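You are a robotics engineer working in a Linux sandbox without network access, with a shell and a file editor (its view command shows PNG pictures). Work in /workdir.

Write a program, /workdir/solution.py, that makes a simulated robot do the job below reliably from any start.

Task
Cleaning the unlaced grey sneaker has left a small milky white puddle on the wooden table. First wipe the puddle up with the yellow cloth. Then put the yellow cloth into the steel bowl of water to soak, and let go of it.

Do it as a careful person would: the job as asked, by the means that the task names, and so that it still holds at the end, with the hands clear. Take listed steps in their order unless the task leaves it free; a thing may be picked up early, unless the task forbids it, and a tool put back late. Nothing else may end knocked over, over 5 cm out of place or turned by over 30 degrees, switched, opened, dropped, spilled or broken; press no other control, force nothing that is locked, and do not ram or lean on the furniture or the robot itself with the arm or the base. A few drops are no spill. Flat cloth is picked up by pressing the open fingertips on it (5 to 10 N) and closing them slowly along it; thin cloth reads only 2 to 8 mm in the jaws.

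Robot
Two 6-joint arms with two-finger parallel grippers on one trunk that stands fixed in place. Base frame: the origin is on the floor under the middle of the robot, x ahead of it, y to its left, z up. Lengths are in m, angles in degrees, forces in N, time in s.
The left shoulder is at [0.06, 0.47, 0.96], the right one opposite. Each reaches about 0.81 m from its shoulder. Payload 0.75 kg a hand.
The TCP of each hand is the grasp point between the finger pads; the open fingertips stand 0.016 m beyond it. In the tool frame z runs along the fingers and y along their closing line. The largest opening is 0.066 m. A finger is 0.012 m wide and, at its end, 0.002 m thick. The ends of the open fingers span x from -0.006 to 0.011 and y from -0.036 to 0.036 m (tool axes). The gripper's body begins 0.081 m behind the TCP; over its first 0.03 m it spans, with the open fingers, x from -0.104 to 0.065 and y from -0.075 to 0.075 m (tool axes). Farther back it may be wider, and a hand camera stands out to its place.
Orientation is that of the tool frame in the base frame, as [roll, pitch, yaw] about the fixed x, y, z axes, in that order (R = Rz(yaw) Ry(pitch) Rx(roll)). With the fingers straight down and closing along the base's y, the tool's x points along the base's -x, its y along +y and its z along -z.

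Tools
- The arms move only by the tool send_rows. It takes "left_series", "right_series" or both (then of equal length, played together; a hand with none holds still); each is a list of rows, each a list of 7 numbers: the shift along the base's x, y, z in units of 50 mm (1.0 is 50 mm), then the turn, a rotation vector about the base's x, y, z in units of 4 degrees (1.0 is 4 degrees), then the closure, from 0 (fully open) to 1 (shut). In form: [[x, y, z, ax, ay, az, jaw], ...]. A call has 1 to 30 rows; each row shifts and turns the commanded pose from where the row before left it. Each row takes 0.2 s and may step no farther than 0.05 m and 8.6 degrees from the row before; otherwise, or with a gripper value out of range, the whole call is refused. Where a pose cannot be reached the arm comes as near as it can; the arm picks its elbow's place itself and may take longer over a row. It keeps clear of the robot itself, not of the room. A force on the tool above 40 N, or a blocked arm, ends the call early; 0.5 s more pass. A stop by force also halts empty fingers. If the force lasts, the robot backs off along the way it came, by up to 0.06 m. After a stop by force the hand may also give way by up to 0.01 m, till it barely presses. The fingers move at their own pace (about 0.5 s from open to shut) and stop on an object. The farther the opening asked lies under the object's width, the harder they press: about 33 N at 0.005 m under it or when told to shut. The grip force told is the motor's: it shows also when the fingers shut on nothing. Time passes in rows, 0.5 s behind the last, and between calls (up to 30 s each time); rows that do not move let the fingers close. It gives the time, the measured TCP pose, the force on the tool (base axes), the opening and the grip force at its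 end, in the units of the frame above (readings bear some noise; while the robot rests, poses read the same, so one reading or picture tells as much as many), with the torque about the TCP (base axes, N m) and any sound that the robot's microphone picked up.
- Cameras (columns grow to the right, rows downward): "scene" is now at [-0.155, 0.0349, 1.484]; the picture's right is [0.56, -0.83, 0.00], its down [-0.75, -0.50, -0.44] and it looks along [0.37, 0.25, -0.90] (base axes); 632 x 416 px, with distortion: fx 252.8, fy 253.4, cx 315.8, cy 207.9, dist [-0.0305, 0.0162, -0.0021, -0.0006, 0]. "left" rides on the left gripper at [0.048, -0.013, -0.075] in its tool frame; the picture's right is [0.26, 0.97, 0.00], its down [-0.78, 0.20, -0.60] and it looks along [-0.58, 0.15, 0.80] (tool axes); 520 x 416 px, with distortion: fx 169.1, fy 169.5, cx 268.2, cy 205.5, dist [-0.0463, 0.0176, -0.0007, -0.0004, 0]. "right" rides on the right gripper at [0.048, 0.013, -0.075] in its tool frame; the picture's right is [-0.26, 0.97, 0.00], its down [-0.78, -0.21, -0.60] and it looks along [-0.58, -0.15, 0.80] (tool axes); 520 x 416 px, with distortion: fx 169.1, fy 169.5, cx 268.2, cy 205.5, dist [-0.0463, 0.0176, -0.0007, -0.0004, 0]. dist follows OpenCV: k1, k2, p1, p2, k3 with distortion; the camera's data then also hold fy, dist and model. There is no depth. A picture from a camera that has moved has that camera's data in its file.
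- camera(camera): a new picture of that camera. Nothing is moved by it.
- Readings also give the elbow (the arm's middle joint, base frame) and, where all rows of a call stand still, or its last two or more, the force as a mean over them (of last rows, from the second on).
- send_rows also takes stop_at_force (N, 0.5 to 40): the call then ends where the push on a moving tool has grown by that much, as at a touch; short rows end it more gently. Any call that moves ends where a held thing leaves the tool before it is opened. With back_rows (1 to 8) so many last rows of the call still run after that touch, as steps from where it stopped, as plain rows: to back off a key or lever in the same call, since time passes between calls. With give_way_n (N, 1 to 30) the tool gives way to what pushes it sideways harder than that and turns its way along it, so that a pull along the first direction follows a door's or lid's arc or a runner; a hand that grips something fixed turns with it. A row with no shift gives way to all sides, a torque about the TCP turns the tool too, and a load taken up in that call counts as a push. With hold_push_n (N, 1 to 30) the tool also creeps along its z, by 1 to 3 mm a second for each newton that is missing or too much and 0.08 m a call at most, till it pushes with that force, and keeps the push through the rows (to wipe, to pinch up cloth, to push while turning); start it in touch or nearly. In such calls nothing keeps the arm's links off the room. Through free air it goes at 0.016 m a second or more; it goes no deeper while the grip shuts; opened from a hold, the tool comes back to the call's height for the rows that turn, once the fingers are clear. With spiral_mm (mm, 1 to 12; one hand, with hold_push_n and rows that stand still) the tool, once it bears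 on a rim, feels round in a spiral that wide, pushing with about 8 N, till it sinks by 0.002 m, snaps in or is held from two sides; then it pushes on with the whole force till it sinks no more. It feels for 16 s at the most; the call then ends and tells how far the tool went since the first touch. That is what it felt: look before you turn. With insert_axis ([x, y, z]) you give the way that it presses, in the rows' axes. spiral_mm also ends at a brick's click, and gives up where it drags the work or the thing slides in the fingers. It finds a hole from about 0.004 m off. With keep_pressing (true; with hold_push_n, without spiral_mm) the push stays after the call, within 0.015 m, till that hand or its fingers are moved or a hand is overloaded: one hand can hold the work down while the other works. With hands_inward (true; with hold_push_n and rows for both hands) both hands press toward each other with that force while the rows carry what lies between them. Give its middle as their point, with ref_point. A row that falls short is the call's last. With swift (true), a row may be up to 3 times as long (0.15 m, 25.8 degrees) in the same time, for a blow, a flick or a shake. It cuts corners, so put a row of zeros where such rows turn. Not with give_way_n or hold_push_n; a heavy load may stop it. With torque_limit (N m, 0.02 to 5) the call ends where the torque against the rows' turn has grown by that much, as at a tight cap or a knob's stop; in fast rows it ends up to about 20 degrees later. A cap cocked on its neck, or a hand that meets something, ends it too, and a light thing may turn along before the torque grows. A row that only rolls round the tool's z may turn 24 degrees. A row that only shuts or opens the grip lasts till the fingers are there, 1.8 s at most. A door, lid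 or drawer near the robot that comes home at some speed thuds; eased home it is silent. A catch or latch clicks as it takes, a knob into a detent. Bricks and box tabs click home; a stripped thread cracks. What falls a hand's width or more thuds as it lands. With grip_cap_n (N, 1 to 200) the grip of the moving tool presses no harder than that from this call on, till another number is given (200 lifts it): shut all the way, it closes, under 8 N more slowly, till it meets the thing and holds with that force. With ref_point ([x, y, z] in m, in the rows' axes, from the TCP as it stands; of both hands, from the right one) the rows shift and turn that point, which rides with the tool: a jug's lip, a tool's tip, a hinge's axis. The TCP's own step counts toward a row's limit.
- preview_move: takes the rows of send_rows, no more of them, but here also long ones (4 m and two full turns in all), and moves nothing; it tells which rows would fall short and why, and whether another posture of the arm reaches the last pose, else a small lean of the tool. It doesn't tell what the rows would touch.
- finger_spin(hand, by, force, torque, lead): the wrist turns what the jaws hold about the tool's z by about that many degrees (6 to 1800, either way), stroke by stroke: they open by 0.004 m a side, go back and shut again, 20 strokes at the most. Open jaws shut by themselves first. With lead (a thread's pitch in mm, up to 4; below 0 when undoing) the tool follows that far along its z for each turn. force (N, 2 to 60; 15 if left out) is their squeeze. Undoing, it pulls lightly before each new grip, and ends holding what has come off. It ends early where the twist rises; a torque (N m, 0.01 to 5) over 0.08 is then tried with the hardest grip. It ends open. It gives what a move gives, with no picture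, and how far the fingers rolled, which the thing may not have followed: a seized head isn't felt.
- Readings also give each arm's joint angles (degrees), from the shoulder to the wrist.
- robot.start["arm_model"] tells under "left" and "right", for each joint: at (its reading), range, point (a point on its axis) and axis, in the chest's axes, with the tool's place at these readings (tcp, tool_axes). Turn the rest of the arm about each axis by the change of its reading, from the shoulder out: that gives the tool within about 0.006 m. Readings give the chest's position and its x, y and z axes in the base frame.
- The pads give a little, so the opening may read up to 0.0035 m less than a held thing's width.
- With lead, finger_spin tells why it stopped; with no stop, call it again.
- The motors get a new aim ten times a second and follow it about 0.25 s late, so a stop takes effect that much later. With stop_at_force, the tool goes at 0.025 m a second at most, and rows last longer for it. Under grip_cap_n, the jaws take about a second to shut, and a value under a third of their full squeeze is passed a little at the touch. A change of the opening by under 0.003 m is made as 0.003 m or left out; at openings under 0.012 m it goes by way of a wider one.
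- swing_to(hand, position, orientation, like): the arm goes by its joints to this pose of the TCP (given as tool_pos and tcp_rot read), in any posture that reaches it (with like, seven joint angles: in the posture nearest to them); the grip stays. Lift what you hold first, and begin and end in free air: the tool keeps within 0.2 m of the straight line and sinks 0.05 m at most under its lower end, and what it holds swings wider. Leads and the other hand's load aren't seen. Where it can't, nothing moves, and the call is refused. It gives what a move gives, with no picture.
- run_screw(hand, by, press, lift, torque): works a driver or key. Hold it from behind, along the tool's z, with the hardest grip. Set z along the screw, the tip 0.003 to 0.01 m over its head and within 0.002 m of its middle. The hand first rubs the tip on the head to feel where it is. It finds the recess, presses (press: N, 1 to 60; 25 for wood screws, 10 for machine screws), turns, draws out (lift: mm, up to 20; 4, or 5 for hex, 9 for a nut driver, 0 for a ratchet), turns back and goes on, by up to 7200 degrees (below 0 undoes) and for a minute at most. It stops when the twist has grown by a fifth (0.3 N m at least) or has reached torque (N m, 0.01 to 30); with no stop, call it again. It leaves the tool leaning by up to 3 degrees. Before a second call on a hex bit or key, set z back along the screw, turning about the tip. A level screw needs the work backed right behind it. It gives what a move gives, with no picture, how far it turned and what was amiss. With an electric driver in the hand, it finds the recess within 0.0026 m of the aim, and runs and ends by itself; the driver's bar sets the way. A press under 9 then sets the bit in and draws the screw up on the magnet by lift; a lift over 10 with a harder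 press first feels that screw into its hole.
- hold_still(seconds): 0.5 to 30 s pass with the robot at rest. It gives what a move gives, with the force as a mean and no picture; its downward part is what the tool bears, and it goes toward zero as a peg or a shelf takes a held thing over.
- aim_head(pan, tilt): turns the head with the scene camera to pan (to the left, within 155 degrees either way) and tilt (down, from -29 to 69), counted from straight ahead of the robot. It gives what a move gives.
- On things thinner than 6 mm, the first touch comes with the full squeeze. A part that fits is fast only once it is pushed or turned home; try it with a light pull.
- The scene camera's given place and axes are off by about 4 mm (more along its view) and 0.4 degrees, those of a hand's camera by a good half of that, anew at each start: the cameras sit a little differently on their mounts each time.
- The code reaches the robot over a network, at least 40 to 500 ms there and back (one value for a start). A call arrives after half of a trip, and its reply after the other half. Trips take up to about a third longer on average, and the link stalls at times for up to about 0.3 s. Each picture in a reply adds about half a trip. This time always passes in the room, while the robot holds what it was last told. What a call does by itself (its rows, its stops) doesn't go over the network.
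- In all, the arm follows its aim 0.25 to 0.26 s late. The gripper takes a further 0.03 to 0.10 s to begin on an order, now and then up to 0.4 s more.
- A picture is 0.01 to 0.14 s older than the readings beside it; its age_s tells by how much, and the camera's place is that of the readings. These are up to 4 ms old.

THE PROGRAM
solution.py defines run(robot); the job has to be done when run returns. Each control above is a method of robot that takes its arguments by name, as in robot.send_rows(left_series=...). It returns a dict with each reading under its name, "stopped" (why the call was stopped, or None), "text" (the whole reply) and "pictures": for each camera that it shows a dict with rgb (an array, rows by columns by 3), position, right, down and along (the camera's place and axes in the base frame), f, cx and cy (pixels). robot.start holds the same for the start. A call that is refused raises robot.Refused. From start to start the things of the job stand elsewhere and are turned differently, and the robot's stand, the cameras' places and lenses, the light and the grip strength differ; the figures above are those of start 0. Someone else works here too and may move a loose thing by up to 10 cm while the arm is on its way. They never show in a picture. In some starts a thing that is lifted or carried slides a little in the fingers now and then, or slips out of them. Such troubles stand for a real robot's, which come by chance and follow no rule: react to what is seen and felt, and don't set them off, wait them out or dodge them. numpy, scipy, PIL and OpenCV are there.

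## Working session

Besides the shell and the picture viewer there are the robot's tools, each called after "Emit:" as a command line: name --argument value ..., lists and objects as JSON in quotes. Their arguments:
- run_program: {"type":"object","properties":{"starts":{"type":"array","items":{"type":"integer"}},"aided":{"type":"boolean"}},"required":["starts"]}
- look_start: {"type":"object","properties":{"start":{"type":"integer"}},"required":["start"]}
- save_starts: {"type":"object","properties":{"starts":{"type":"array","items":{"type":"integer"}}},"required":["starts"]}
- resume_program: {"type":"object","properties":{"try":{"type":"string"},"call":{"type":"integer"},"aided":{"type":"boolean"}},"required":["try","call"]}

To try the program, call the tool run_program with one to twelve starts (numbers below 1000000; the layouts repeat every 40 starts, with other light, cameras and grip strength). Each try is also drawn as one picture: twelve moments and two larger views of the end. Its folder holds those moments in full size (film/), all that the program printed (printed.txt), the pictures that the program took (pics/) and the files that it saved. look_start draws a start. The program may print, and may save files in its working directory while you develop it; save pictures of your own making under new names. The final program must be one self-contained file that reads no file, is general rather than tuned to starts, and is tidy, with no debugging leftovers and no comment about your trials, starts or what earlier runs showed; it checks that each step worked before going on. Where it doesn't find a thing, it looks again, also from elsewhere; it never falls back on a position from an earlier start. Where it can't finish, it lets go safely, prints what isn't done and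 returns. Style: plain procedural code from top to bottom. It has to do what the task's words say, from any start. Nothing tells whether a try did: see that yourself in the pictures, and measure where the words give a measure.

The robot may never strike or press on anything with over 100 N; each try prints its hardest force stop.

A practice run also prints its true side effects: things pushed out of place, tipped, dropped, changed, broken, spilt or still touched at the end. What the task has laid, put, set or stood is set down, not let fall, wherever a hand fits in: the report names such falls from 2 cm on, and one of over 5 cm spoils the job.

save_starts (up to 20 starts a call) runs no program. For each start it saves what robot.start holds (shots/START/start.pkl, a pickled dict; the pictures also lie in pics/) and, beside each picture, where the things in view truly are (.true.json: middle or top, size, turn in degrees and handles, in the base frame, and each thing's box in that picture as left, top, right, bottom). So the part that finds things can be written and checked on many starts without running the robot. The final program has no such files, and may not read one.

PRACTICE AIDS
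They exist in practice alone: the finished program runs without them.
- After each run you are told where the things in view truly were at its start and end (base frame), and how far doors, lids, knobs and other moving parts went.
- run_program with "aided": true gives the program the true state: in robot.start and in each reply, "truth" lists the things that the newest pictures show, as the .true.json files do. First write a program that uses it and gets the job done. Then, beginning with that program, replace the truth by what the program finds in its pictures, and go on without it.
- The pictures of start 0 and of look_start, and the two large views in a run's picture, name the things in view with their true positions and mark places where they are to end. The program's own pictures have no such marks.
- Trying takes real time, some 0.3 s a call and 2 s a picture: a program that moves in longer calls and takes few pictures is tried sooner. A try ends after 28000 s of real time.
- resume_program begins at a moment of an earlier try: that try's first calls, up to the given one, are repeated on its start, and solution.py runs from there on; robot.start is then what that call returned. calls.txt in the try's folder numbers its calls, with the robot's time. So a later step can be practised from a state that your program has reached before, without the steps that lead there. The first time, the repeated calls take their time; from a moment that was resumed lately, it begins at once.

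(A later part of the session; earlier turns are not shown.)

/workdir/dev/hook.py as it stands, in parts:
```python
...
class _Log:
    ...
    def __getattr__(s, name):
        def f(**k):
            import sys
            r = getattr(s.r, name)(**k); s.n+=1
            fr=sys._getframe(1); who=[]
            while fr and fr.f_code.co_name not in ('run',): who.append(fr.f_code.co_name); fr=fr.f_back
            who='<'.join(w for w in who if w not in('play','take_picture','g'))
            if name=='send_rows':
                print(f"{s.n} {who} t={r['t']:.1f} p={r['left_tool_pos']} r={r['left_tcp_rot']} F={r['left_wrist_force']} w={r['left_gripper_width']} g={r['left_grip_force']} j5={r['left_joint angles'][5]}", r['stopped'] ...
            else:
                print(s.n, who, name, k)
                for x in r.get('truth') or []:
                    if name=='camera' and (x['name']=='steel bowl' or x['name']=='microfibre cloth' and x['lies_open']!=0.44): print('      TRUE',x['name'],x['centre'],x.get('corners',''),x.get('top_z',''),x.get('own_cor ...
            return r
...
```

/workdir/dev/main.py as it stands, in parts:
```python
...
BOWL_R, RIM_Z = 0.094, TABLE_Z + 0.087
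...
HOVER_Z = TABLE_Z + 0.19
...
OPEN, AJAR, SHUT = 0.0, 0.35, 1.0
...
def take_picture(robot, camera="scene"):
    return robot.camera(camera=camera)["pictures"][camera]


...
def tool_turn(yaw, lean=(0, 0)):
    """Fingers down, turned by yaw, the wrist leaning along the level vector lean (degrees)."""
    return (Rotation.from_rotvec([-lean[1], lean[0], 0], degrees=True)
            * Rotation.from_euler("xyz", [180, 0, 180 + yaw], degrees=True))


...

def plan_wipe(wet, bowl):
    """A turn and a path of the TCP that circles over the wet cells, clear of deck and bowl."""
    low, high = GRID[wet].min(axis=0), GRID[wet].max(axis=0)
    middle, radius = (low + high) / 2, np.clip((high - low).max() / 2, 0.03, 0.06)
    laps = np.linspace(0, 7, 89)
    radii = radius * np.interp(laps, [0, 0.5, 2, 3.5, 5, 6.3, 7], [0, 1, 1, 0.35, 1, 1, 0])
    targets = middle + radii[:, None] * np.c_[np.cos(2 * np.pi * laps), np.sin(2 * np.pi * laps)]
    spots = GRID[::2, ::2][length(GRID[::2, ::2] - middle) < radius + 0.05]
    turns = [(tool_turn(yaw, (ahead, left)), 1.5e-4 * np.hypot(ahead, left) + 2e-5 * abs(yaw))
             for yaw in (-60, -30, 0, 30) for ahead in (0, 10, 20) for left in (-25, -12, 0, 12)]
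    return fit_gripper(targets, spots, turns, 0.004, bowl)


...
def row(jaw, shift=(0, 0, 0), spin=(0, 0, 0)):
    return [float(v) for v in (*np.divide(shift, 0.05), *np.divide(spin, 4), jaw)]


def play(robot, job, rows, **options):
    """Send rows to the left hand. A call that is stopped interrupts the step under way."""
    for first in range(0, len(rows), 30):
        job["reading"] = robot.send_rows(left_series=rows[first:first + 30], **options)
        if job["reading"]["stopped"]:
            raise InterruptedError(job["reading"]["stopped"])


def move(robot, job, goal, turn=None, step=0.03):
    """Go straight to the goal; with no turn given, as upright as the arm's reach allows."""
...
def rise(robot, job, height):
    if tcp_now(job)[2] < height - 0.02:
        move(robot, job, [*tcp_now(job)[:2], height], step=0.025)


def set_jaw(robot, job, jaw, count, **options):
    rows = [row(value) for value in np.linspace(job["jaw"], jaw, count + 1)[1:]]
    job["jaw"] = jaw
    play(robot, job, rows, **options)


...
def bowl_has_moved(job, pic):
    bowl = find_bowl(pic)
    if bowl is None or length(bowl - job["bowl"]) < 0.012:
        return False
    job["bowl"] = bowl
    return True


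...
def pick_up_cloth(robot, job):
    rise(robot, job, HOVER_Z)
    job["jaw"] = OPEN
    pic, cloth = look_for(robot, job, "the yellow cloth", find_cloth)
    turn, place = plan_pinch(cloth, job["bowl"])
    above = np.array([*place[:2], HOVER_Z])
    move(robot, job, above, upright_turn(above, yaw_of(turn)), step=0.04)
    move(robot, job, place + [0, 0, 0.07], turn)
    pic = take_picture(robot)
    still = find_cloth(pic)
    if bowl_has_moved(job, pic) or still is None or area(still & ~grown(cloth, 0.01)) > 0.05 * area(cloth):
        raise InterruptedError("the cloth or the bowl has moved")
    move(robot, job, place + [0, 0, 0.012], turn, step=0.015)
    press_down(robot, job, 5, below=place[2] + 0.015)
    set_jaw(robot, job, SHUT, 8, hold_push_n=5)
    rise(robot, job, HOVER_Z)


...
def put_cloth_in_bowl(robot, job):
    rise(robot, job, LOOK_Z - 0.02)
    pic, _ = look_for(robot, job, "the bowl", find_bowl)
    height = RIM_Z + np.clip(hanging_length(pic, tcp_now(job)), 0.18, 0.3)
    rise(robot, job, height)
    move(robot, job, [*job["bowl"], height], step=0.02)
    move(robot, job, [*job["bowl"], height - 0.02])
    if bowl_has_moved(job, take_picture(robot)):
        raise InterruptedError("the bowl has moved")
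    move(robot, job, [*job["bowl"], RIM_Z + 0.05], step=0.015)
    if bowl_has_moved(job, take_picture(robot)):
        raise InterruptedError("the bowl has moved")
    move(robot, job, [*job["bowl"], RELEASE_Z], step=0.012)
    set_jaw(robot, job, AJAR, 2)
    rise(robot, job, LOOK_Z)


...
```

View /workdir/dev/a.png

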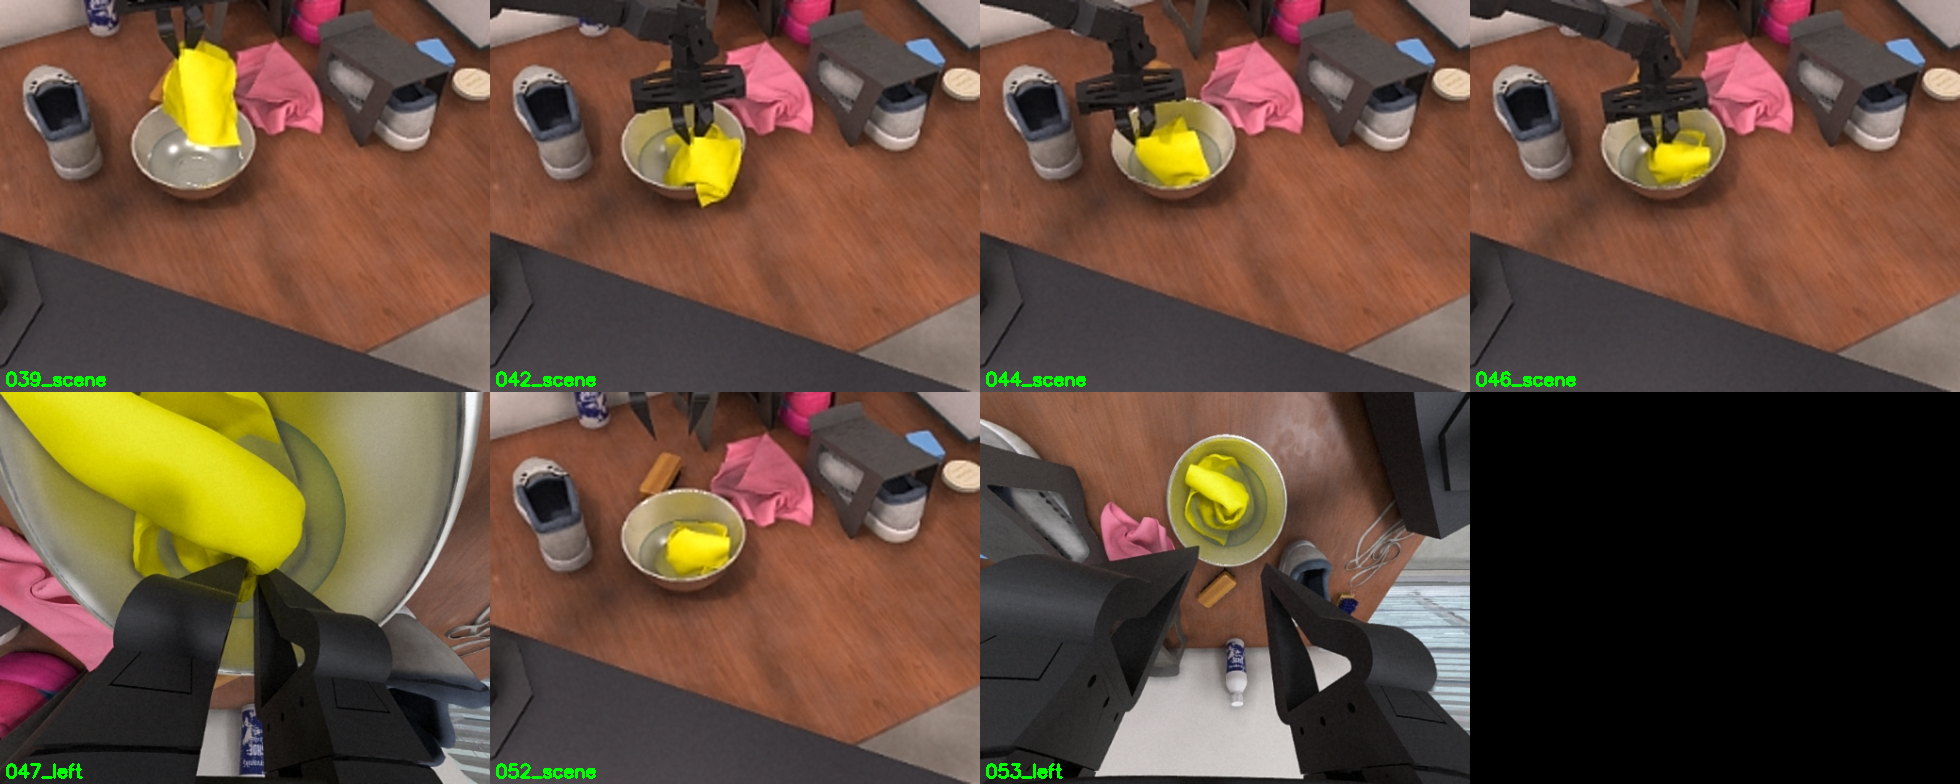

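```bash
cd /workdir && python3 - <<'E'
s=open('dev/main.py').read()
s=s.replace('''    rows = [row(value) for value in np.linspace(job["jaw"], jaw, count + 1)[1:]]
    job["jaw"] = jaw
    play(robot, job, rows, **options)
''','''    rows = [row(value) for value in np.linspace(job["jaw"], jaw, count + 1)[1:]]
    job["jaw"] = jaw
    play(robot, job, rows + [row(jaw)] * 2, **options)
''')
s=s.replace('''    set_jaw(robot, job, SHUT, 8, hold_push_n=5)
    rise(robot, job, HOVER_Z)
''','''    set_jaw(robot, job, SHUT, 5, hold_push_n=5)
    if job["reading"]["left_grip_force"] < 15:
        play(robot, job, [row(0.94), row(SHUT), row(SHUT)])
    rise(robot, job, HOVER_Z + 0.02)
''')
s=s.replace('''def plan_wipe(wet, bowl):''','''def spiral(laps, radii, count):
    """Points round the origin whose radius runs through the radii at these numbers of laps."""
    lap = np.linspace(0, laps[-1], count)
    return np.interp(lap, laps, radii)[:, None] * np.c_[np.cos(2 * np.pi * lap), np.sin(2 * np.pi * lap)]


def plan_wipe(wet, bowl):''')
s=s.replace('''    laps = np.linspace(0, 7, 89)
    radii = radius * np.interp(laps, [0, 0.5, 2, 3.5, 5, 6.3, 7], [0, 1, 1, 0.35, 1, 1, 0])
    targets = middle + radii[:, None] * np.c_[np.cos(2 * np.pi * laps), np.sin(2 * np.pi * laps)]
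''','''    targets = middle + radius * spiral([0, 0.5, 2, 3.5, 5, 6.3, 7], [0, 1, 1, 0.35, 1, 1, 0], 91)
''')
s=s.replace('''    move(robot, job, [*job["bowl"], RIM_Z + 0.05], step=0.015)
    if bowl_has_moved(job, take_picture(robot)):
        raise InterruptedError("the bowl has moved")
''','''    move(robot, job, [*job["bowl"], RIM_Z + 0.06], step=0.015)
    if bowl_has_moved(job, take_picture(robot)):
        raise InterruptedError("the bowl has moved")
    # Circling on the way down draws corners that hang over the rim into the bowl.
    helix = np.c_[spiral([0, 0.3, 1.5, 2], [0, 0.045, 0.045, 0], 31), np.linspace(0, -0.07, 31)]
    play(robot, job, [row(SHUT, shift) for shift in np.diff(helix, axis=0)])
''')
open('dev/main.py','w').write(s)
h=open('dev/hook.py').read()
h=h.replace("r = getattr(s.r, name)(**k); s.n+=1","r = getattr(s.r, name)(**k); s.n+=1\n            if name=='send_rows': s.last=r")
h+='''    job={'reading':L.last,'jaw':AJAR}
    if L.last['left_gripper_width']>0.02:
        move(L,job,[0.25,0.2,0.98],tool_turn(0,(15,0)),step=0.045); take_picture(L,'left')
'''
open('dev/hook.py','w').write(h)
E
cat dev/main.py dev/hook.py > solution.py; python3 -c "import solution"
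```

```text
(no output)
```

Emit:
run_program --starts '[2,3,4,5,6,7,8,9,10,11,12,14]' --aided true

```text
start 2: the program ran to its end; ended at 94 s after 37 calls; force stops 0; side effects: none; picture: runs/010_start2/film.png
truly, at the start (base frame, m): microfibre cloth middle [0.388, 0.047, 0.768], its own corners [[0.248, 0.012, 0.753], [0.348, 0.005, 0.778], [0.493, 0.097, 0.764], [0.365, 0.119, 0.752]], 45% lying open; steel bowl middle [0.408, 0.356, 0.793], turned -46.0 degrees; unlaced sneaker middle [0.41, 0.594, 0.814], turned 45.0 degrees; horsehair brush middle [0.543, 0.444, 0.771], turned 1.0 degrees; shoelace middle [0.183, 0.656, 0.752]
truly, at the end (base frame, m): microfibre cloth middle [0.413, 0.353, 0.792], its own corners [[0.374, 0.354, 0.755], [0.455, 0.316, 0.808], [0.408, 0.372, 0.756], [0.375, 0.312, 0.77]], 18% lying open; steel bowl middle [0.408, 0.356, 0.793], turned -46.0 degrees; microfibre cloth middle [0.613, 0.264, 0.762], its own corners [[0.603, 0.178, 0.757], [0.578, 0.317, 0.768], [0.679, 0.362, 0.752], [0.534, 0.31, 0.768]], 44% lying open; horsehair brush middle [0.543, 0.444, 0.771], turned 1.0 degrees
 [0.346, 0.292, 0.925]]
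      TRUE steel bowl [0.408, 0.356, 0.793]   
    find_bowl -> [0.404, 0.35]
28 move<put_cloth_in_bowl t=75.9 p=[0.403, 0.3526, 0.9105] r=[-178.4, 1.3, -149.8] F=[1.9, -1.0, 5.9] w=0.0065 g=9.9 j5=59.8  
29 put_cloth_in_bowl camera {'camera': 'scene'}
      TRUE microfibre cloth [0.407, 0.353, 0.853] [[0.442, 0.426, 0.888], [0.327, 0.351, 0.82], [0.409, 0.291, 0.845], [0.472, 0.346, 0.828]] 0.919 [[0.375, 0.335, 0.771], [0.444, 0.317, 0.876], [0.438, 0.373, 0.768], [0.344, 0.312, 0.806]]
      TRUE steel bowl [0.408, 0.356, 0.793]   
    find_bowl -> [0.404, 0.35]
30 put_cloth_in_bowl t=83.5 p=[0.4013, 0.3511, 0.8344] r=[-179.3, 0.9, -149.6] F=[7.1, -3.4, 0.6] w=0.0065 g=10.2 j5=47.0  
31 move<put_cloth_in_bowl t=85.0 p=[0.403, 0.3527, 0.8141] r=[-179.8, 0.1, -149.9] F=[-10.5, 2.9, 4.6] w=0.0065 g=10.3 j5=44.6  
32 set_jaw<put_cloth_in_bowl t=86.9 p=[0.4048, 0.3522, 0.8137] r=[-179.7, 0.2, -149.8] F=[-10.2, 3.3, 2.6] w=0.0424 g=0.1 j5=44.6  
33 move<rise<put_cloth_in_bowl t=89.8 p=[0.4095, 0.3502, 1.0336] r=[179.0, -1.1, -149.9] F=[1.1, 1.4, -9.1] w=0.0424 g=0.1 j5=87.2  
    holds_cloth -> 0.0
34 views<look_for<cloth_is_in_bowl camera {'camera': 'scene'}
      TRUE microfibre cloth [0.413, 0.353, 0.792] [[0.445, 0.425, 0.818], [0.349, 0.336, 0.81], [0.41, 0.28, 0.804], [0.47, 0.337, 0.789]] 0.841 [[0.374, 0.354, 0.755], [0.455, 0.316, 0.808], [0.408, 0.372, 0.756], [0.375, 0.312, 0.77]]
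      TRUE steel bowl [0.408, 0.356, 0.793]   
    find_bowl -> [0.406, 0.35]
    find_cloth -> (np.float64(133.6), [0.449, 0.373])
    cloth_and_rim -> [0.011, 0.0]
    cloth_is_in_bowl -> 1.0
Done: the puddle is wiped up and the cloth is soaking in the bowl.
35  camera {'camera': 'left'}
      TRUE microfibre cloth [0.413, 0.353, 0.792] [[0.445, 0.425, 0.818], [0.349, 0.336, 0.81], [0.41, 0.28, 0.804], [0.47, 0.337, 0.789]] 0.841 [[0.374, 0.354, 0.755], [0.455, 0.316, 0.808], [0.408, 0.372, 0.756], [0.375, 0.312, 0.77]]
      TRUE steel bowl [0.408, 0.356, 0.793]   
    find_bowl -> [0.404, 0.354]
    cloth_and_rim -> [0.0102, 0.0]
36 move t=93.3 p=[0.2472, 0.2004, 1.0] r=[-178.8, -13.4, -179.3] F=[1.0, 0.1, 7.0] w=0.0424 g=0.1 j5=85.4  
37  camera {'camera': 'left'}
      TRUE microfibre cloth [0.413, 0.353, 0.792] [[0.445, 0.425, 0.818], [0.349, 0.336, 0.81], [0.41, 0.28, 0.804], [0.47, 0.337, 0.789]] 0.841 [[0.374, 0.354, 0.755], [0.455, 0.316, 0.808], [0.408, 0.372, 0.756], [0.375, 0.312, 0.77]]
      TRUE steel bowl [0.408, 0.356, 0.793]

start 3: the program ran to its end; ended at 85 s after 38 calls; force stops 0; side effects: none; picture: runs/010_start3/film.png
truly, at the start (base frame, m): microfibre cloth middle [0.352, 0.082, 0.768], its own corners [[0.213, 0.048, 0.753], [0.313, 0.041, 0.778], [0.458, 0.132, 0.764], [0.329, 0.154, 0.752]], 45% lying open; steel bowl middle [0.362, 0.386, 0.793], turned 139.0 degrees; unlaced sneaker middle [0.375, 0.63, 0.814], turned 45.0 degrees; horsehair brush middle [0.508, 0.479, 0.771], turned 1.0 degrees; shoe stacker middle [0.626, 0.139, 0.824], turned -47.0 degrees; laced sneaker middle [0.619, 0.133, 0.805], turned 51.0 degrees; bottle cap middle [0.651, 0.694, 0.931], turned -57.0 degrees; microfibre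 cloth middle [0.578, 0.299, 0.762], its own corners [[0.567, 0.213, 0.757], [0.542, 0.352, 0.768], [0.644, 0.398, 0.752], [0.498, 0.345, 0.768]], 44% lying open; shoelace middle [0.147, 0.691, 0.752]
truly, at the end (base frame, m): microfibre cloth middle [0.373, 0.379, 0.791], its own corners [[0.339, 0.367, 0.756], [0.381, 0.323, 0.785], [0.38, 0.429, 0.762], [0.323, 0.32, 0.819]], 20% lying open; steel bowl middle [0.362, 0.386, 0.793], turned 139.0 degrees; shoe stacker middle [0.626, 0.139, 0.824], turned -47.0 degrees; microfibre cloth middle [0.578, 0.299, 0.762], its own corners [[0.567, 0.213, 0.757], [0.542, 0.352, 0.768], [0.644, 0.398, 0.752], [0.498, 0.345, 0.768]], 44% lying open; laced sneaker middle [0.619, 0.133, 0.805], turned 51.0 degrees; horsehair brush middle [0.508, 0.479, 0.771], turned 1.0 degrees
4, 0.946]]
      TRUE steel bowl [0.362, 0.386, 0.793]   
    find_bowl -> [0.362, 0.388]
29 move<put_cloth_in_bowl t=65.6 p=[0.3592, 0.3892, 0.9044] r=[-179.0, 1.1, -149.4] F=[1.0, -0.2, 6.2] w=0.0057 g=19.1 j5=56.8  
30 put_cloth_in_bowl camera {'camera': 'scene'}
      TRUE microfibre cloth [0.362, 0.375, 0.851] [[0.399, 0.442, 0.793], [0.262, 0.332, 0.827], [0.273, 0.29, 0.826], [0.447, 0.382, 0.887]] 0.918 [[0.316, 0.349, 0.774], [0.365, 0.338, 0.829], [0.404, 0.427, 0.775], [0.273, 0.29, 0.826]]
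      TRUE steel bowl [0.362, 0.386, 0.793]   
    find_bowl -> [0.362, 0.388]
31 put_cloth_in_bowl t=72.4 p=[0.3588, 0.3883, 0.8323] r=[-179.5, 0.8, -149.4] F=[5.3, -2.3, 3.3] w=0.0057 g=19.3 j5=42.7  
32 move<put_cloth_in_bowl t=73.4 p=[0.3603, 0.3895, 0.8122] r=[-179.8, 0.1, -149.5] F=[-4.7, 0.2, 5.1] w=0.0057 g=18.7 j5=39.7  
33 set_jaw<put_cloth_in_bowl t=80.2 p=[0.3601, 0.3893, 0.8117] r=[-179.8, 0.0, -149.4] F=[-3.7, 0.0, -1.3] w=0.0426 g=0.1 j5=39.7  
34 move<rise<put_cloth_in_bowl t=82.8 p=[0.3624, 0.3877, 1.0373] r=[179.1, -1.1, -149.3] F=[0.8, 0.5, -8.2] w=0.0426 g=0.1 j5=86.0  
    holds_cloth -> 0.0
35 views<look_for<cloth_is_in_bowl camera {'camera': 'scene'}
      TRUE microfibre cloth [0.373, 0.379, 0.791] [[0.445, 0.388, 0.835], [0.396, 0.447, 0.79], [0.317, 0.349, 0.773], [0.376, 0.31, 0.806]] 0.843 [[0.339, 0.367, 0.756], [0.381, 0.323, 0.785], [0.38, 0.429, 0.762], [0.323, 0.32, 0.819]]
      TRUE steel bowl [0.362, 0.386, 0.793]   
    find_bowl -> [0.362, 0.388]
    find_cloth -> (np.float64(174.3), [0.424, 0.404])
    cloth_and_rim -> [0.0144, 0.0]
    cloth_is_in_bowl -> 1.0
Done: the puddle is wiped up and the cloth is soaking in the bowl.
36  camera {'camera': 'left'}
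      TRUE microfibre cloth [0.373, 0.379, 0.791] [[0.445, 0.388, 0.835], [0.396, 0.447, 0.79], [0.317, 0.349, 0.773], [0.376, 0.31, 0.806]] 0.843 [[0.339, 0.367, 0.756], [0.381, 0.323, 0.785], [0.38, 0.429, 0.762], [0.323, 0.32, 0.819]]
      TRUE steel bowl [0.362, 0.386, 0.793]   
    find_bowl -> [0.356, 0.384]
    cloth_and_rim -> [0.0133, 0.0]
37 move t=85.1 p=[0.2488, 0.2034, 0.9891] r=[-179.5, -14.0, -179.2] F=[-7.6, 9.0, -2.6] w=0.0426 g=0.1 j5=84.4  
38  camera {'camera': 'left'}
      TRUE microfibre cloth [0.373, 0.379, 0.791] [[0.445, 0.388, 0.835], [0.396, 0.447, 0.79], [0.317, 0.349, 0.773], [0.376, 0.31, 0.806]] 0.843 [[0.339, 0.367, 0.756], [0.381, 0.323, 0.785], [0.38, 0.429, 0.762], [0.323, 0.32, 0.819]]
      TRUE steel bowl [0.362, 0.386, 0.793]

start 4: the program ran to its end; ended at 82 s after 37 calls; force stops 0; side effects: none; picture: runs/010_start4/film.png
truly, at the start (base frame, m): microfibre cloth middle [0.352, 0.082, 0.768], its own corners [[0.213, 0.048, 0.753], [0.313, 0.041, 0.778], [0.458, 0.132, 0.764], [0.329, 0.154, 0.752]], 45% lying open; steel bowl middle [0.354, 0.355, 0.793], turned -131.0 degrees; unlaced sneaker middle [0.375, 0.63, 0.814], turned 45.0 degrees; horsehair brush middle [0.508, 0.479, 0.771], turned 1.0 degrees; shoe stacker middle [0.626, 0.139, 0.824], turned -47.0 degrees; laced sneaker middle [0.619, 0.133, 0.805], turned 51.0 degrees; microfibre cloth middle [0.578, 0.299, 0.762], its own corners [[0.567, 0.213, 0.757], [0.542, 0.352, 0.768], [0.644, 0.398, 0.752], [0.498, 0.345, 0.768]], 44% lying open
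truly, at the end (base frame, m): microfibre cloth middle [0.359, 0.353, 0.792], its own corners [[0.33, 0.375, 0.76], [0.359, 0.287, 0.805], [0.387, 0.388, 0.763], [0.311, 0.322, 0.773]], 19% lying open; steel bowl middle [0.354, 0.355, 0.793], turned -131.0 degrees; shoe stacker middle [0.626, 0.139, 0.824], turned -47.0 degrees; microfibre cloth middle [0.578, 0.299, 0.762], its own corners [[0.567, 0.213, 0.757], [0.542, 0.352, 0.768], [0.644, 0.398, 0.752], [0.498, 0.345, 0.768]], 44% lying open; laced sneaker middle [0.619, 0.133, 0.805], turned 51.0 degrees; horsehair brush middle [0.508, 0.479, 0.771], turned 1.0 degrees
2, 0.303, 0.895]]
      TRUE steel bowl [0.354, 0.355, 0.793]   
    find_bowl -> [0.356, 0.354]
28 move<put_cloth_in_bowl t=66.7 p=[0.3554, 0.3567, 0.9029] r=[-179.7, 1.2, -177.1] F=[2.4, 0.0, 6.0] w=0.0061 g=14.3 j5=57.0  
29 put_cloth_in_bowl camera {'camera': 'scene'}
      TRUE microfibre cloth [0.362, 0.354, 0.844] [[0.41, 0.416, 0.822], [0.294, 0.387, 0.801], [0.301, 0.307, 0.794], [0.441, 0.356, 0.869]] 0.911 [[0.323, 0.356, 0.758], [0.356, 0.318, 0.853], [0.411, 0.383, 0.785], [0.301, 0.307, 0.794]]
      TRUE steel bowl [0.354, 0.355, 0.793]   
    find_bowl -> [0.356, 0.354]
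30 put_cloth_in_bowl t=73.8 p=[0.3538, 0.3565, 0.8294] r=[180.0, 0.7, -177.1] F=[6.5, -3.2, 1.6] w=0.0061 g=14.7 j5=42.9  
31 move<put_cloth_in_bowl t=74.9 p=[0.3559, 0.3564, 0.8134] r=[-179.8, 0.6, -177.2] F=[0.3, 0.1, 6.1] w=0.0061 g=14.6 j5=40.0  
32 set_jaw<put_cloth_in_bowl t=76.7 p=[0.3557, 0.3568, 0.8126] r=[-179.8, 0.4, -177.2] F=[-1.8, 1.5, 7.1] w=0.043 g=0.0 j5=39.9  
33 move<rise<put_cloth_in_bowl t=79.4 p=[0.3577, 0.3552, 1.0368] r=[179.3, -1.3, -177.2] F=[1.4, 0.0, -7.0] w=0.043 g=0.1 j5=86.1  
    holds_cloth -> 0.0
34 views<look_for<cloth_is_in_bowl camera {'camera': 'scene'}
      TRUE microfibre cloth [0.359, 0.353, 0.792] [[0.384, 0.412, 0.792], [0.292, 0.343, 0.791], [0.359, 0.287, 0.805], [0.435, 0.35, 0.82]] 0.846 [[0.33, 0.375, 0.76], [0.359, 0.287, 0.805], [0.387, 0.388, 0.763], [0.311, 0.322, 0.773]]
      TRUE steel bowl [0.354, 0.355, 0.793]   
    find_bowl -> [0.356, 0.354]
    find_cloth -> (np.float64(146.2), [0.409, 0.372])
    cloth_and_rim -> [0.012, 0.0]
    cloth_is_in_bowl -> 1.0
Done: the puddle is wiped up and the cloth is soaking in the bowl.
35  camera {'camera': 'left'}
      TRUE microfibre cloth [0.359, 0.353, 0.792] [[0.384, 0.412, 0.792], [0.292, 0.343, 0.791], [0.359, 0.287, 0.805], [0.435, 0.35, 0.82]] 0.846 [[0.33, 0.375, 0.76], [0.359, 0.287, 0.805], [0.387, 0.388, 0.763], [0.311, 0.322, 0.773]]
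      TRUE steel bowl [0.354, 0.355, 0.793]   
    find_bowl -> [0.358, 0.348]
    cloth_and_rim -> [0.0113, 0.0]
36 move t=82.0 p=[0.2483, 0.2056, 0.9911] r=[-179.9, -13.7, -179.7] F=[-8.5, 9.0, -2.6] w=0.043 g=0.1 j5=84.9  
37  camera {'camera': 'left'}
      TRUE microfibre cloth [0.359, 0.353, 0.792] [[0.384, 0.412, 0.792], [0.292, 0.343, 0.791], [0.359, 0.287, 0.805], [0.435, 0.35, 0.82]] 0.846 [[0.33, 0.375, 0.76], [0.359, 0.287, 0.805], [0.387, 0.388, 0.763], [0.311, 0.322, 0.773]]
      TRUE steel bowl [0.354, 0.355, 0.793]

start 5: the program ran to its end; ended at 98 s after 46 calls; force stops 0; side effects: none; picture: runs/010_start5/film.png
truly, at the start (base frame, m): microfibre cloth middle [0.388, 0.047, 0.768], its own corners [[0.248, 0.012, 0.753], [0.348, 0.005, 0.778], [0.493, 0.097, 0.764], [0.365, 0.119, 0.752]], 45% lying open; steel bowl middle [0.397, 0.332, 0.793], turned -135.0 degrees
truly, at the end (base frame, m): microfibre cloth middle [0.391, 0.326, 0.787], its own corners [[0.365, 0.334, 0.768], [0.384, 0.346, 0.792], [0.408, 0.34, 0.756], [0.386, 0.301, 0.755]], 17% lying open; steel bowl middle [0.397, 0.332, 0.793], turned -135.0 degrees; microfibre cloth middle [0.613, 0.264, 0.762], its own corners [[0.603, 0.178, 0.757], [0.578, 0.317, 0.768], [0.679, 0.362, 0.752], [0.534, 0.31, 0.768]], 44% lying open; horsehair brush middle [0.543, 0.444, 0.771], turned 1.0 degrees; shoe stacker middle [0.662, 0.104, 0.824], turned -47.0 degrees
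, 0.931]]
      TRUE steel bowl [0.397, 0.332, 0.793]   
    find_bowl -> [0.392, 0.332]
37 move<put_cloth_in_bowl t=83.7 p=[0.3892, 0.3332, 0.9123] r=[-178.3, 1.2, -149.7] F=[3.2, -0.8, 8.0] w=0.0035 g=24.7 j5=59.7  
38 put_cloth_in_bowl camera {'camera': 'scene'}
      TRUE microfibre cloth [0.383, 0.329, 0.848] [[0.426, 0.388, 0.838], [0.282, 0.331, 0.841], [0.346, 0.281, 0.855], [0.456, 0.31, 0.784]] 0.93 [[0.35, 0.305, 0.786], [0.387, 0.332, 0.867], [0.411, 0.342, 0.756], [0.327, 0.31, 0.807]]
      TRUE steel bowl [0.397, 0.332, 0.793]   
    find_bowl -> [0.392, 0.332]
39 put_cloth_in_bowl t=90.5 p=[0.3879, 0.3336, 0.8366] r=[-179.0, 0.8, -149.7] F=[6.4, -4.3, 3.2] w=0.0035 g=25.2 j5=46.6  
40 move<put_cloth_in_bowl t=91.6 p=[0.3879, 0.3335, 0.8114] r=[179.9, 0.0, -149.9] F=[-12.1, 3.9, 5.2] w=0.0035 g=24.9 j5=44.0  
41 set_jaw<put_cloth_in_bowl t=93.2 p=[0.3893, 0.3328, 0.8115] r=[180.0, 0.0, -149.8] F=[-9.9, 3.1, 3.4] w=0.0424 g=0.0 j5=44.0  
42 move<rise<put_cloth_in_bowl t=95.8 p=[0.3935, 0.3321, 1.0348] r=[178.7, -0.9, -149.8] F=[1.9, -0.1, -9.4] w=0.0424 g=0.0 j5=87.1  
    holds_cloth -> 0.0
43 views<look_for<cloth_is_in_bowl camera {'camera': 'scene'}
      TRUE microfibre cloth [0.391, 0.326, 0.787] [[0.41, 0.384, 0.769], [0.333, 0.333, 0.797], [0.392, 0.258, 0.799], [0.458, 0.316, 0.785]] 0.846 [[0.365, 0.334, 0.768], [0.384, 0.346, 0.792], [0.408, 0.34, 0.756], [0.386, 0.301, 0.755]]
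      TRUE steel bowl [0.397, 0.332, 0.793]   
    find_bowl -> [0.392, 0.332]
    find_cloth -> (np.float64(87.1), [0.411, 0.333])
    cloth_and_rim -> [0.0072, 0.0]
    cloth_is_in_bowl -> 1.0
Done: the puddle is wiped up and the cloth is soaking in the bowl.
44  camera {'camera': 'left'}
      TRUE microfibre cloth [0.391, 0.326, 0.787] [[0.41, 0.384, 0.769], [0.333, 0.333, 0.797], [0.392, 0.258, 0.799], [0.458, 0.316, 0.785]] 0.846 [[0.365, 0.334, 0.768], [0.384, 0.346, 0.792], [0.408, 0.34, 0.756], [0.386, 0.301, 0.755]]
      TRUE steel bowl [0.397, 0.332, 0.793]   
    find_bowl -> [0.386, 0.328]
    cloth_and_rim -> [0.0086, 0.0]
45 move t=97.7 p=[0.2472, 0.2039, 0.9952] r=[-178.5, -13.4, -179.3] F=[0.7, -1.1, 6.9] w=0.0424 g=0.1 j5=84.2  
46  camera {'camera': 'left'}
      TRUE microfibre cloth [0.391, 0.326, 0.787] [[0.41, 0.384, 0.769], [0.333, 0.333, 0.797], [0.392, 0.258, 0.799], [0.458, 0.316, 0.785]] 0.846 [[0.365, 0.334, 0.768], [0.384, 0.346, 0.792], [0.408, 0.34, 0.756], [0.386, 0.301, 0.755]]
      TRUE steel bowl [0.397, 0.332, 0.793]

start 6: the program ran to its end; ended at 85 s after 36 calls; force stops 0; side effects: none; picture: runs/010_start6/film.png
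truly, at the start (base frame, m): microfibre cloth middle [0.352, 0.082, 0.768], its own corners [[0.213, 0.048, 0.753], [0.313, 0.041, 0.778], [0.458, 0.132, 0.764], [0.329, 0.154, 0.752]], 45% lying open; steel bowl middle [0.339, 0.357, 0.793], turned 137.0 degrees; horsehair brush middle [0.508, 0.479, 0.771], turned 1.0 degrees; unlaced sneaker middle [0.375, 0.63, 0.814], turned 45.0 degrees; microfibre cloth middle [0.578, 0.299, 0.762], its own corners [[0.567, 0.213, 0.757], [0.542, 0.352, 0.768], [0.644, 0.398, 0.752], [0.498, 0.345, 0.768]], 44% lying open
truly, at the end (base frame, m): microfibre cloth middle [0.347, 0.362, 0.791], its own corners [[0.339, 0.366, 0.757], [0.365, 0.318, 0.763], [0.321, 0.414, 0.776], [0.321, 0.314, 0.763]], 20% lying open; steel bowl middle [0.339, 0.357, 0.793], turned 137.0 degrees; microfibre cloth middle [0.578, 0.299, 0.762], its own corners [[0.567, 0.213, 0.757], [0.542, 0.352, 0.768], [0.644, 0.398, 0.752], [0.498, 0.345, 0.768]], 44% lying open; shoe stacker middle [0.626, 0.139, 0.824], turned -47.0 degrees; laced sneaker middle [0.619, 0.133, 0.805], turned 51.0 degrees; horsehair brush middle [0.508, 0.479, 0.771], turned 1.0 degrees
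96, 0.888]]
      TRUE steel bowl [0.339, 0.357, 0.793]   
    find_bowl -> [0.34, 0.354]
27 move<put_cloth_in_bowl t=69.2 p=[0.3424, 0.3565, 0.9044] r=[-178.9, 1.0, -150.6] F=[2.9, -0.1, 7.1] w=0.0063 g=12.0 j5=56.6  
28 put_cloth_in_bowl camera {'camera': 'scene'}
      TRUE microfibre cloth [0.356, 0.359, 0.839] [[0.388, 0.432, 0.847], [0.275, 0.362, 0.798], [0.311, 0.296, 0.786], [0.43, 0.359, 0.858]] 0.906 [[0.343, 0.343, 0.756], [0.383, 0.315, 0.779], [0.346, 0.432, 0.803], [0.311, 0.296, 0.786]]
      TRUE steel bowl [0.339, 0.357, 0.793]   
    find_bowl -> [0.342, 0.356]
29 put_cloth_in_bowl t=76.4 p=[0.3406, 0.3572, 0.8299] r=[-179.8, 0.5, -150.5] F=[7.9, -5.0, 0.0] w=0.0063 g=11.0 j5=42.3  
30 move<put_cloth_in_bowl t=77.6 p=[0.344, 0.3558, 0.8148] r=[-179.3, 0.9, -150.5] F=[2.1, -0.9, 7.4] w=0.0063 g=11.3 j5=38.7  
31 set_jaw<put_cloth_in_bowl t=79.5 p=[0.3433, 0.3566, 0.8136] r=[-179.4, 0.4, -150.5] F=[0.7, 0.4, 4.5] w=0.0433 g=0.1 j5=38.8  
32 move<rise<put_cloth_in_bowl t=82.3 p=[0.3446, 0.355, 1.035] r=[178.7, -1.3, -150.6] F=[0.6, -1.3, -8.7] w=0.0433 g=0.1 j5=86.0  
    holds_cloth -> 0.0
33 views<look_for<cloth_is_in_bowl camera {'camera': 'scene'}
      TRUE microfibre cloth [0.347, 0.362, 0.791] [[0.373, 0.429, 0.818], [0.29, 0.394, 0.785], [0.295, 0.302, 0.8], [0.408, 0.324, 0.806]] 0.841 [[0.339, 0.366, 0.757], [0.365, 0.318, 0.763], [0.321, 0.414, 0.776], [0.321, 0.314, 0.763]]
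      TRUE steel bowl [0.339, 0.357, 0.793]   
    find_bowl -> [0.342, 0.356]
    find_cloth -> (np.float64(178.7), [0.391, 0.388])
    cloth_and_rim -> [0.0147, 0.0]
    cloth_is_in_bowl -> 1.0
Done: the puddle is wiped up and the cloth is soaking in the bowl.
34  camera {'camera': 'left'}
      TRUE microfibre cloth [0.347, 0.362, 0.791] [[0.373, 0.429, 0.818], [0.29, 0.394, 0.785], [0.295, 0.302, 0.8], [0.408, 0.324, 0.806]] 0.841 [[0.339, 0.366, 0.757], [0.365, 0.318, 0.763], [0.321, 0.414, 0.776], [0.321, 0.314, 0.763]]
      TRUE steel bowl [0.339, 0.357, 0.793]   
    find_bowl -> [0.342, 0.326]
    cloth_and_rim -> [0.0121, 0.0]
35 move t=84.9 p=[0.2451, 0.2068, 0.993] r=[-179.1, -14.0, -179.2] F=[-9.9, 10.4, -3.5] w=0.0433 g=0.1 j5=84.6  
36  camera {'camera': 'left'}
      TRUE microfibre cloth [0.347, 0.362, 0.791] [[0.373, 0.429, 0.818], [0.29, 0.394, 0.785], [0.295, 0.302, 0.8], [0.408, 0.324, 0.806]] 0.841 [[0.339, 0.366, 0.757], [0.365, 0.318, 0.763], [0.321, 0.414, 0.776], [0.321, 0.314, 0.763]]
      TRUE steel bowl [0.339, 0.357, 0.793]

start 7: the program ran to its end; ended at 87 s after 37 calls; force stops 0; side effects: none; picture: runs/010_start7/film.png
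truly, at the start (base frame, m): microfibre cloth middle [0.388, 0.047, 0.768], its own corners [[0.248, 0.012, 0.753], [0.348, 0.005, 0.778], [0.493, 0.097, 0.764], [0.365, 0.119, 0.752]], 45% lying open; steel bowl middle [0.408, 0.351, 0.793], turned -133.0 degrees; horsehair brush middle [0.543, 0.444, 0.771], turned 1.0 degrees; unlaced sneaker middle [0.41, 0.594, 0.814], turned 45.0 degrees; shoe stacker middle [0.662, 0.104, 0.824], turned -47.0 degrees; microfibre cloth middle [0.613, 0.264, 0.762], its own corners [[0.603, 0.178, 0.757], [0.578, 0.317, 0.768], [0.679, 0.362, 0.752], [0.534, 0.31, 0.768]], 44% lying open; laced sneaker middle [0.654, 0.098, 0.805], turned 51.0 degrees
truly, at the end (base frame, m): microfibre cloth middle [0.421, 0.354, 0.795], its own corners [[0.384, 0.341, 0.757], [0.418, 0.315, 0.781], [0.419, 0.387, 0.756], [0.361, 0.307, 0.786]], 17% lying open; steel bowl middle [0.408, 0.351, 0.793], turned -133.0 degrees; microfibre cloth middle [0.613, 0.264, 0.762], its own corners [[0.603, 0.178, 0.757], [0.578, 0.317, 0.768], [0.679, 0.362, 0.752], [0.534, 0.31, 0.768]], 44% lying open; horsehair brush middle [0.543, 0.444, 0.771], turned 1.0 degrees; shoe stacker middle [0.662, 0.104, 0.824], turned -47.0 degrees
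0.918]]
      TRUE steel bowl [0.408, 0.351, 0.793]   
    find_bowl -> [0.412, 0.36]
28 move<put_cloth_in_bowl t=66.0 p=[0.4116, 0.3647, 0.9109] r=[-178.4, 1.8, -149.9] F=[1.3, -1.1, 5.2] w=0.0056 g=24.1 j5=59.7  
29 put_cloth_in_bowl camera {'camera': 'scene'}
      TRUE microfibre cloth [0.419, 0.36, 0.857] [[0.476, 0.433, 0.864], [0.334, 0.371, 0.81], [0.351, 0.299, 0.807], [0.491, 0.36, 0.901]] 0.919 [[0.359, 0.322, 0.774], [0.409, 0.346, 0.855], [0.431, 0.42, 0.796], [0.351, 0.299, 0.807]]
      TRUE steel bowl [0.408, 0.351, 0.793]   
    find_bowl -> [0.412, 0.36]
30 put_cloth_in_bowl t=73.0 p=[0.41, 0.3644, 0.8358] r=[-179.0, 1.2, -149.8] F=[6.6, -2.9, 1.0] w=0.0056 g=23.7 j5=47.0  
31 move<put_cloth_in_bowl t=74.3 p=[0.4103, 0.3641, 0.8125] r=[-179.9, 0.2, -149.9] F=[-12.7, 2.8, 4.2] w=0.0056 g=23.9 j5=44.8  
32 set_jaw<put_cloth_in_bowl t=80.9 p=[0.4127, 0.3636, 0.8126] r=[-179.7, 0.3, -149.9] F=[-4.5, 0.9, 3.4] w=0.0425 g=0.1 j5=44.8  
33 move<rise<put_cloth_in_bowl t=83.6 p=[0.4149, 0.3623, 1.0341] r=[178.7, -1.4, -149.8] F=[1.5, -1.1, -7.4] w=0.0425 g=0.1 j5=87.7  
    holds_cloth -> 0.0
34 views<look_for<cloth_is_in_bowl camera {'camera': 'scene'}
      TRUE microfibre cloth [0.421, 0.354, 0.795] [[0.458, 0.409, 0.809], [0.357, 0.373, 0.795], [0.361, 0.307, 0.786], [0.479, 0.334, 0.813]] 0.859 [[0.384, 0.341, 0.757], [0.418, 0.315, 0.781], [0.419, 0.387, 0.756], [0.361, 0.307, 0.786]]
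      TRUE steel bowl [0.408, 0.351, 0.793]   
    find_bowl -> [0.414, 0.362]
    find_cloth -> (np.float64(168.9), [0.48, 0.381])
    cloth_and_rim -> [0.0139, 0.0]
    cloth_is_in_bowl -> 1.0
Done: the puddle is wiped up and the cloth is soaking in the bowl.
35  camera {'camera': 'left'}
      TRUE microfibre cloth [0.421, 0.354, 0.795] [[0.458, 0.409, 0.809], [0.357, 0.373, 0.795], [0.361, 0.307, 0.786], [0.479, 0.334, 0.813]] 0.859 [[0.384, 0.341, 0.757], [0.418, 0.315, 0.781], [0.419, 0.387, 0.756], [0.361, 0.307, 0.786]]
      TRUE steel bowl [0.408, 0.351, 0.793]   
    find_bowl -> [0.4, 0.338]
    cloth_and_rim -> [0.0108, 0.0]
36 move t=86.3 p=[0.2524, 0.2018, 0.9969] r=[-178.8, -13.3, -179.4] F=[0.5, -0.6, 6.4] w=0.0425 g=0.1 j5=85.0  
37  camera {'camera': 'left'}
      TRUE microfibre cloth [0.421, 0.354, 0.795] [[0.458, 0.409, 0.809], [0.357, 0.373, 0.795], [0.361, 0.307, 0.786], [0.479, 0.334, 0.813]] 0.859 [[0.384, 0.341, 0.757], [0.418, 0.315, 0.781], [0.419, 0.387, 0.756], [0.361, 0.307, 0.786]]
      TRUE steel bowl [0.408, 0.351, 0.793]

start 8: the program ran to its end; ended at 70 s after 35 calls; force stops 0; side effects: none; picture: runs/010_start8/film.png
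truly, at the start (base frame, m): microfibre cloth middle [0.352, 0.082, 0.768], its own corners [[0.213, 0.048, 0.753], [0.313, 0.041, 0.778], [0.458, 0.132, 0.764], [0.329, 0.154, 0.752]], 45% lying open; steel bowl middle [0.339, 0.359, 0.793], turned 134.0 degrees; unlaced sneaker middle [0.375, 0.63, 0.814], turned 45.0 degrees; horsehair brush middle [0.508, 0.479, 0.771], turned 1.0 degrees; bottle cap middle [0.651, 0.694, 0.931], turned -57.0 degrees
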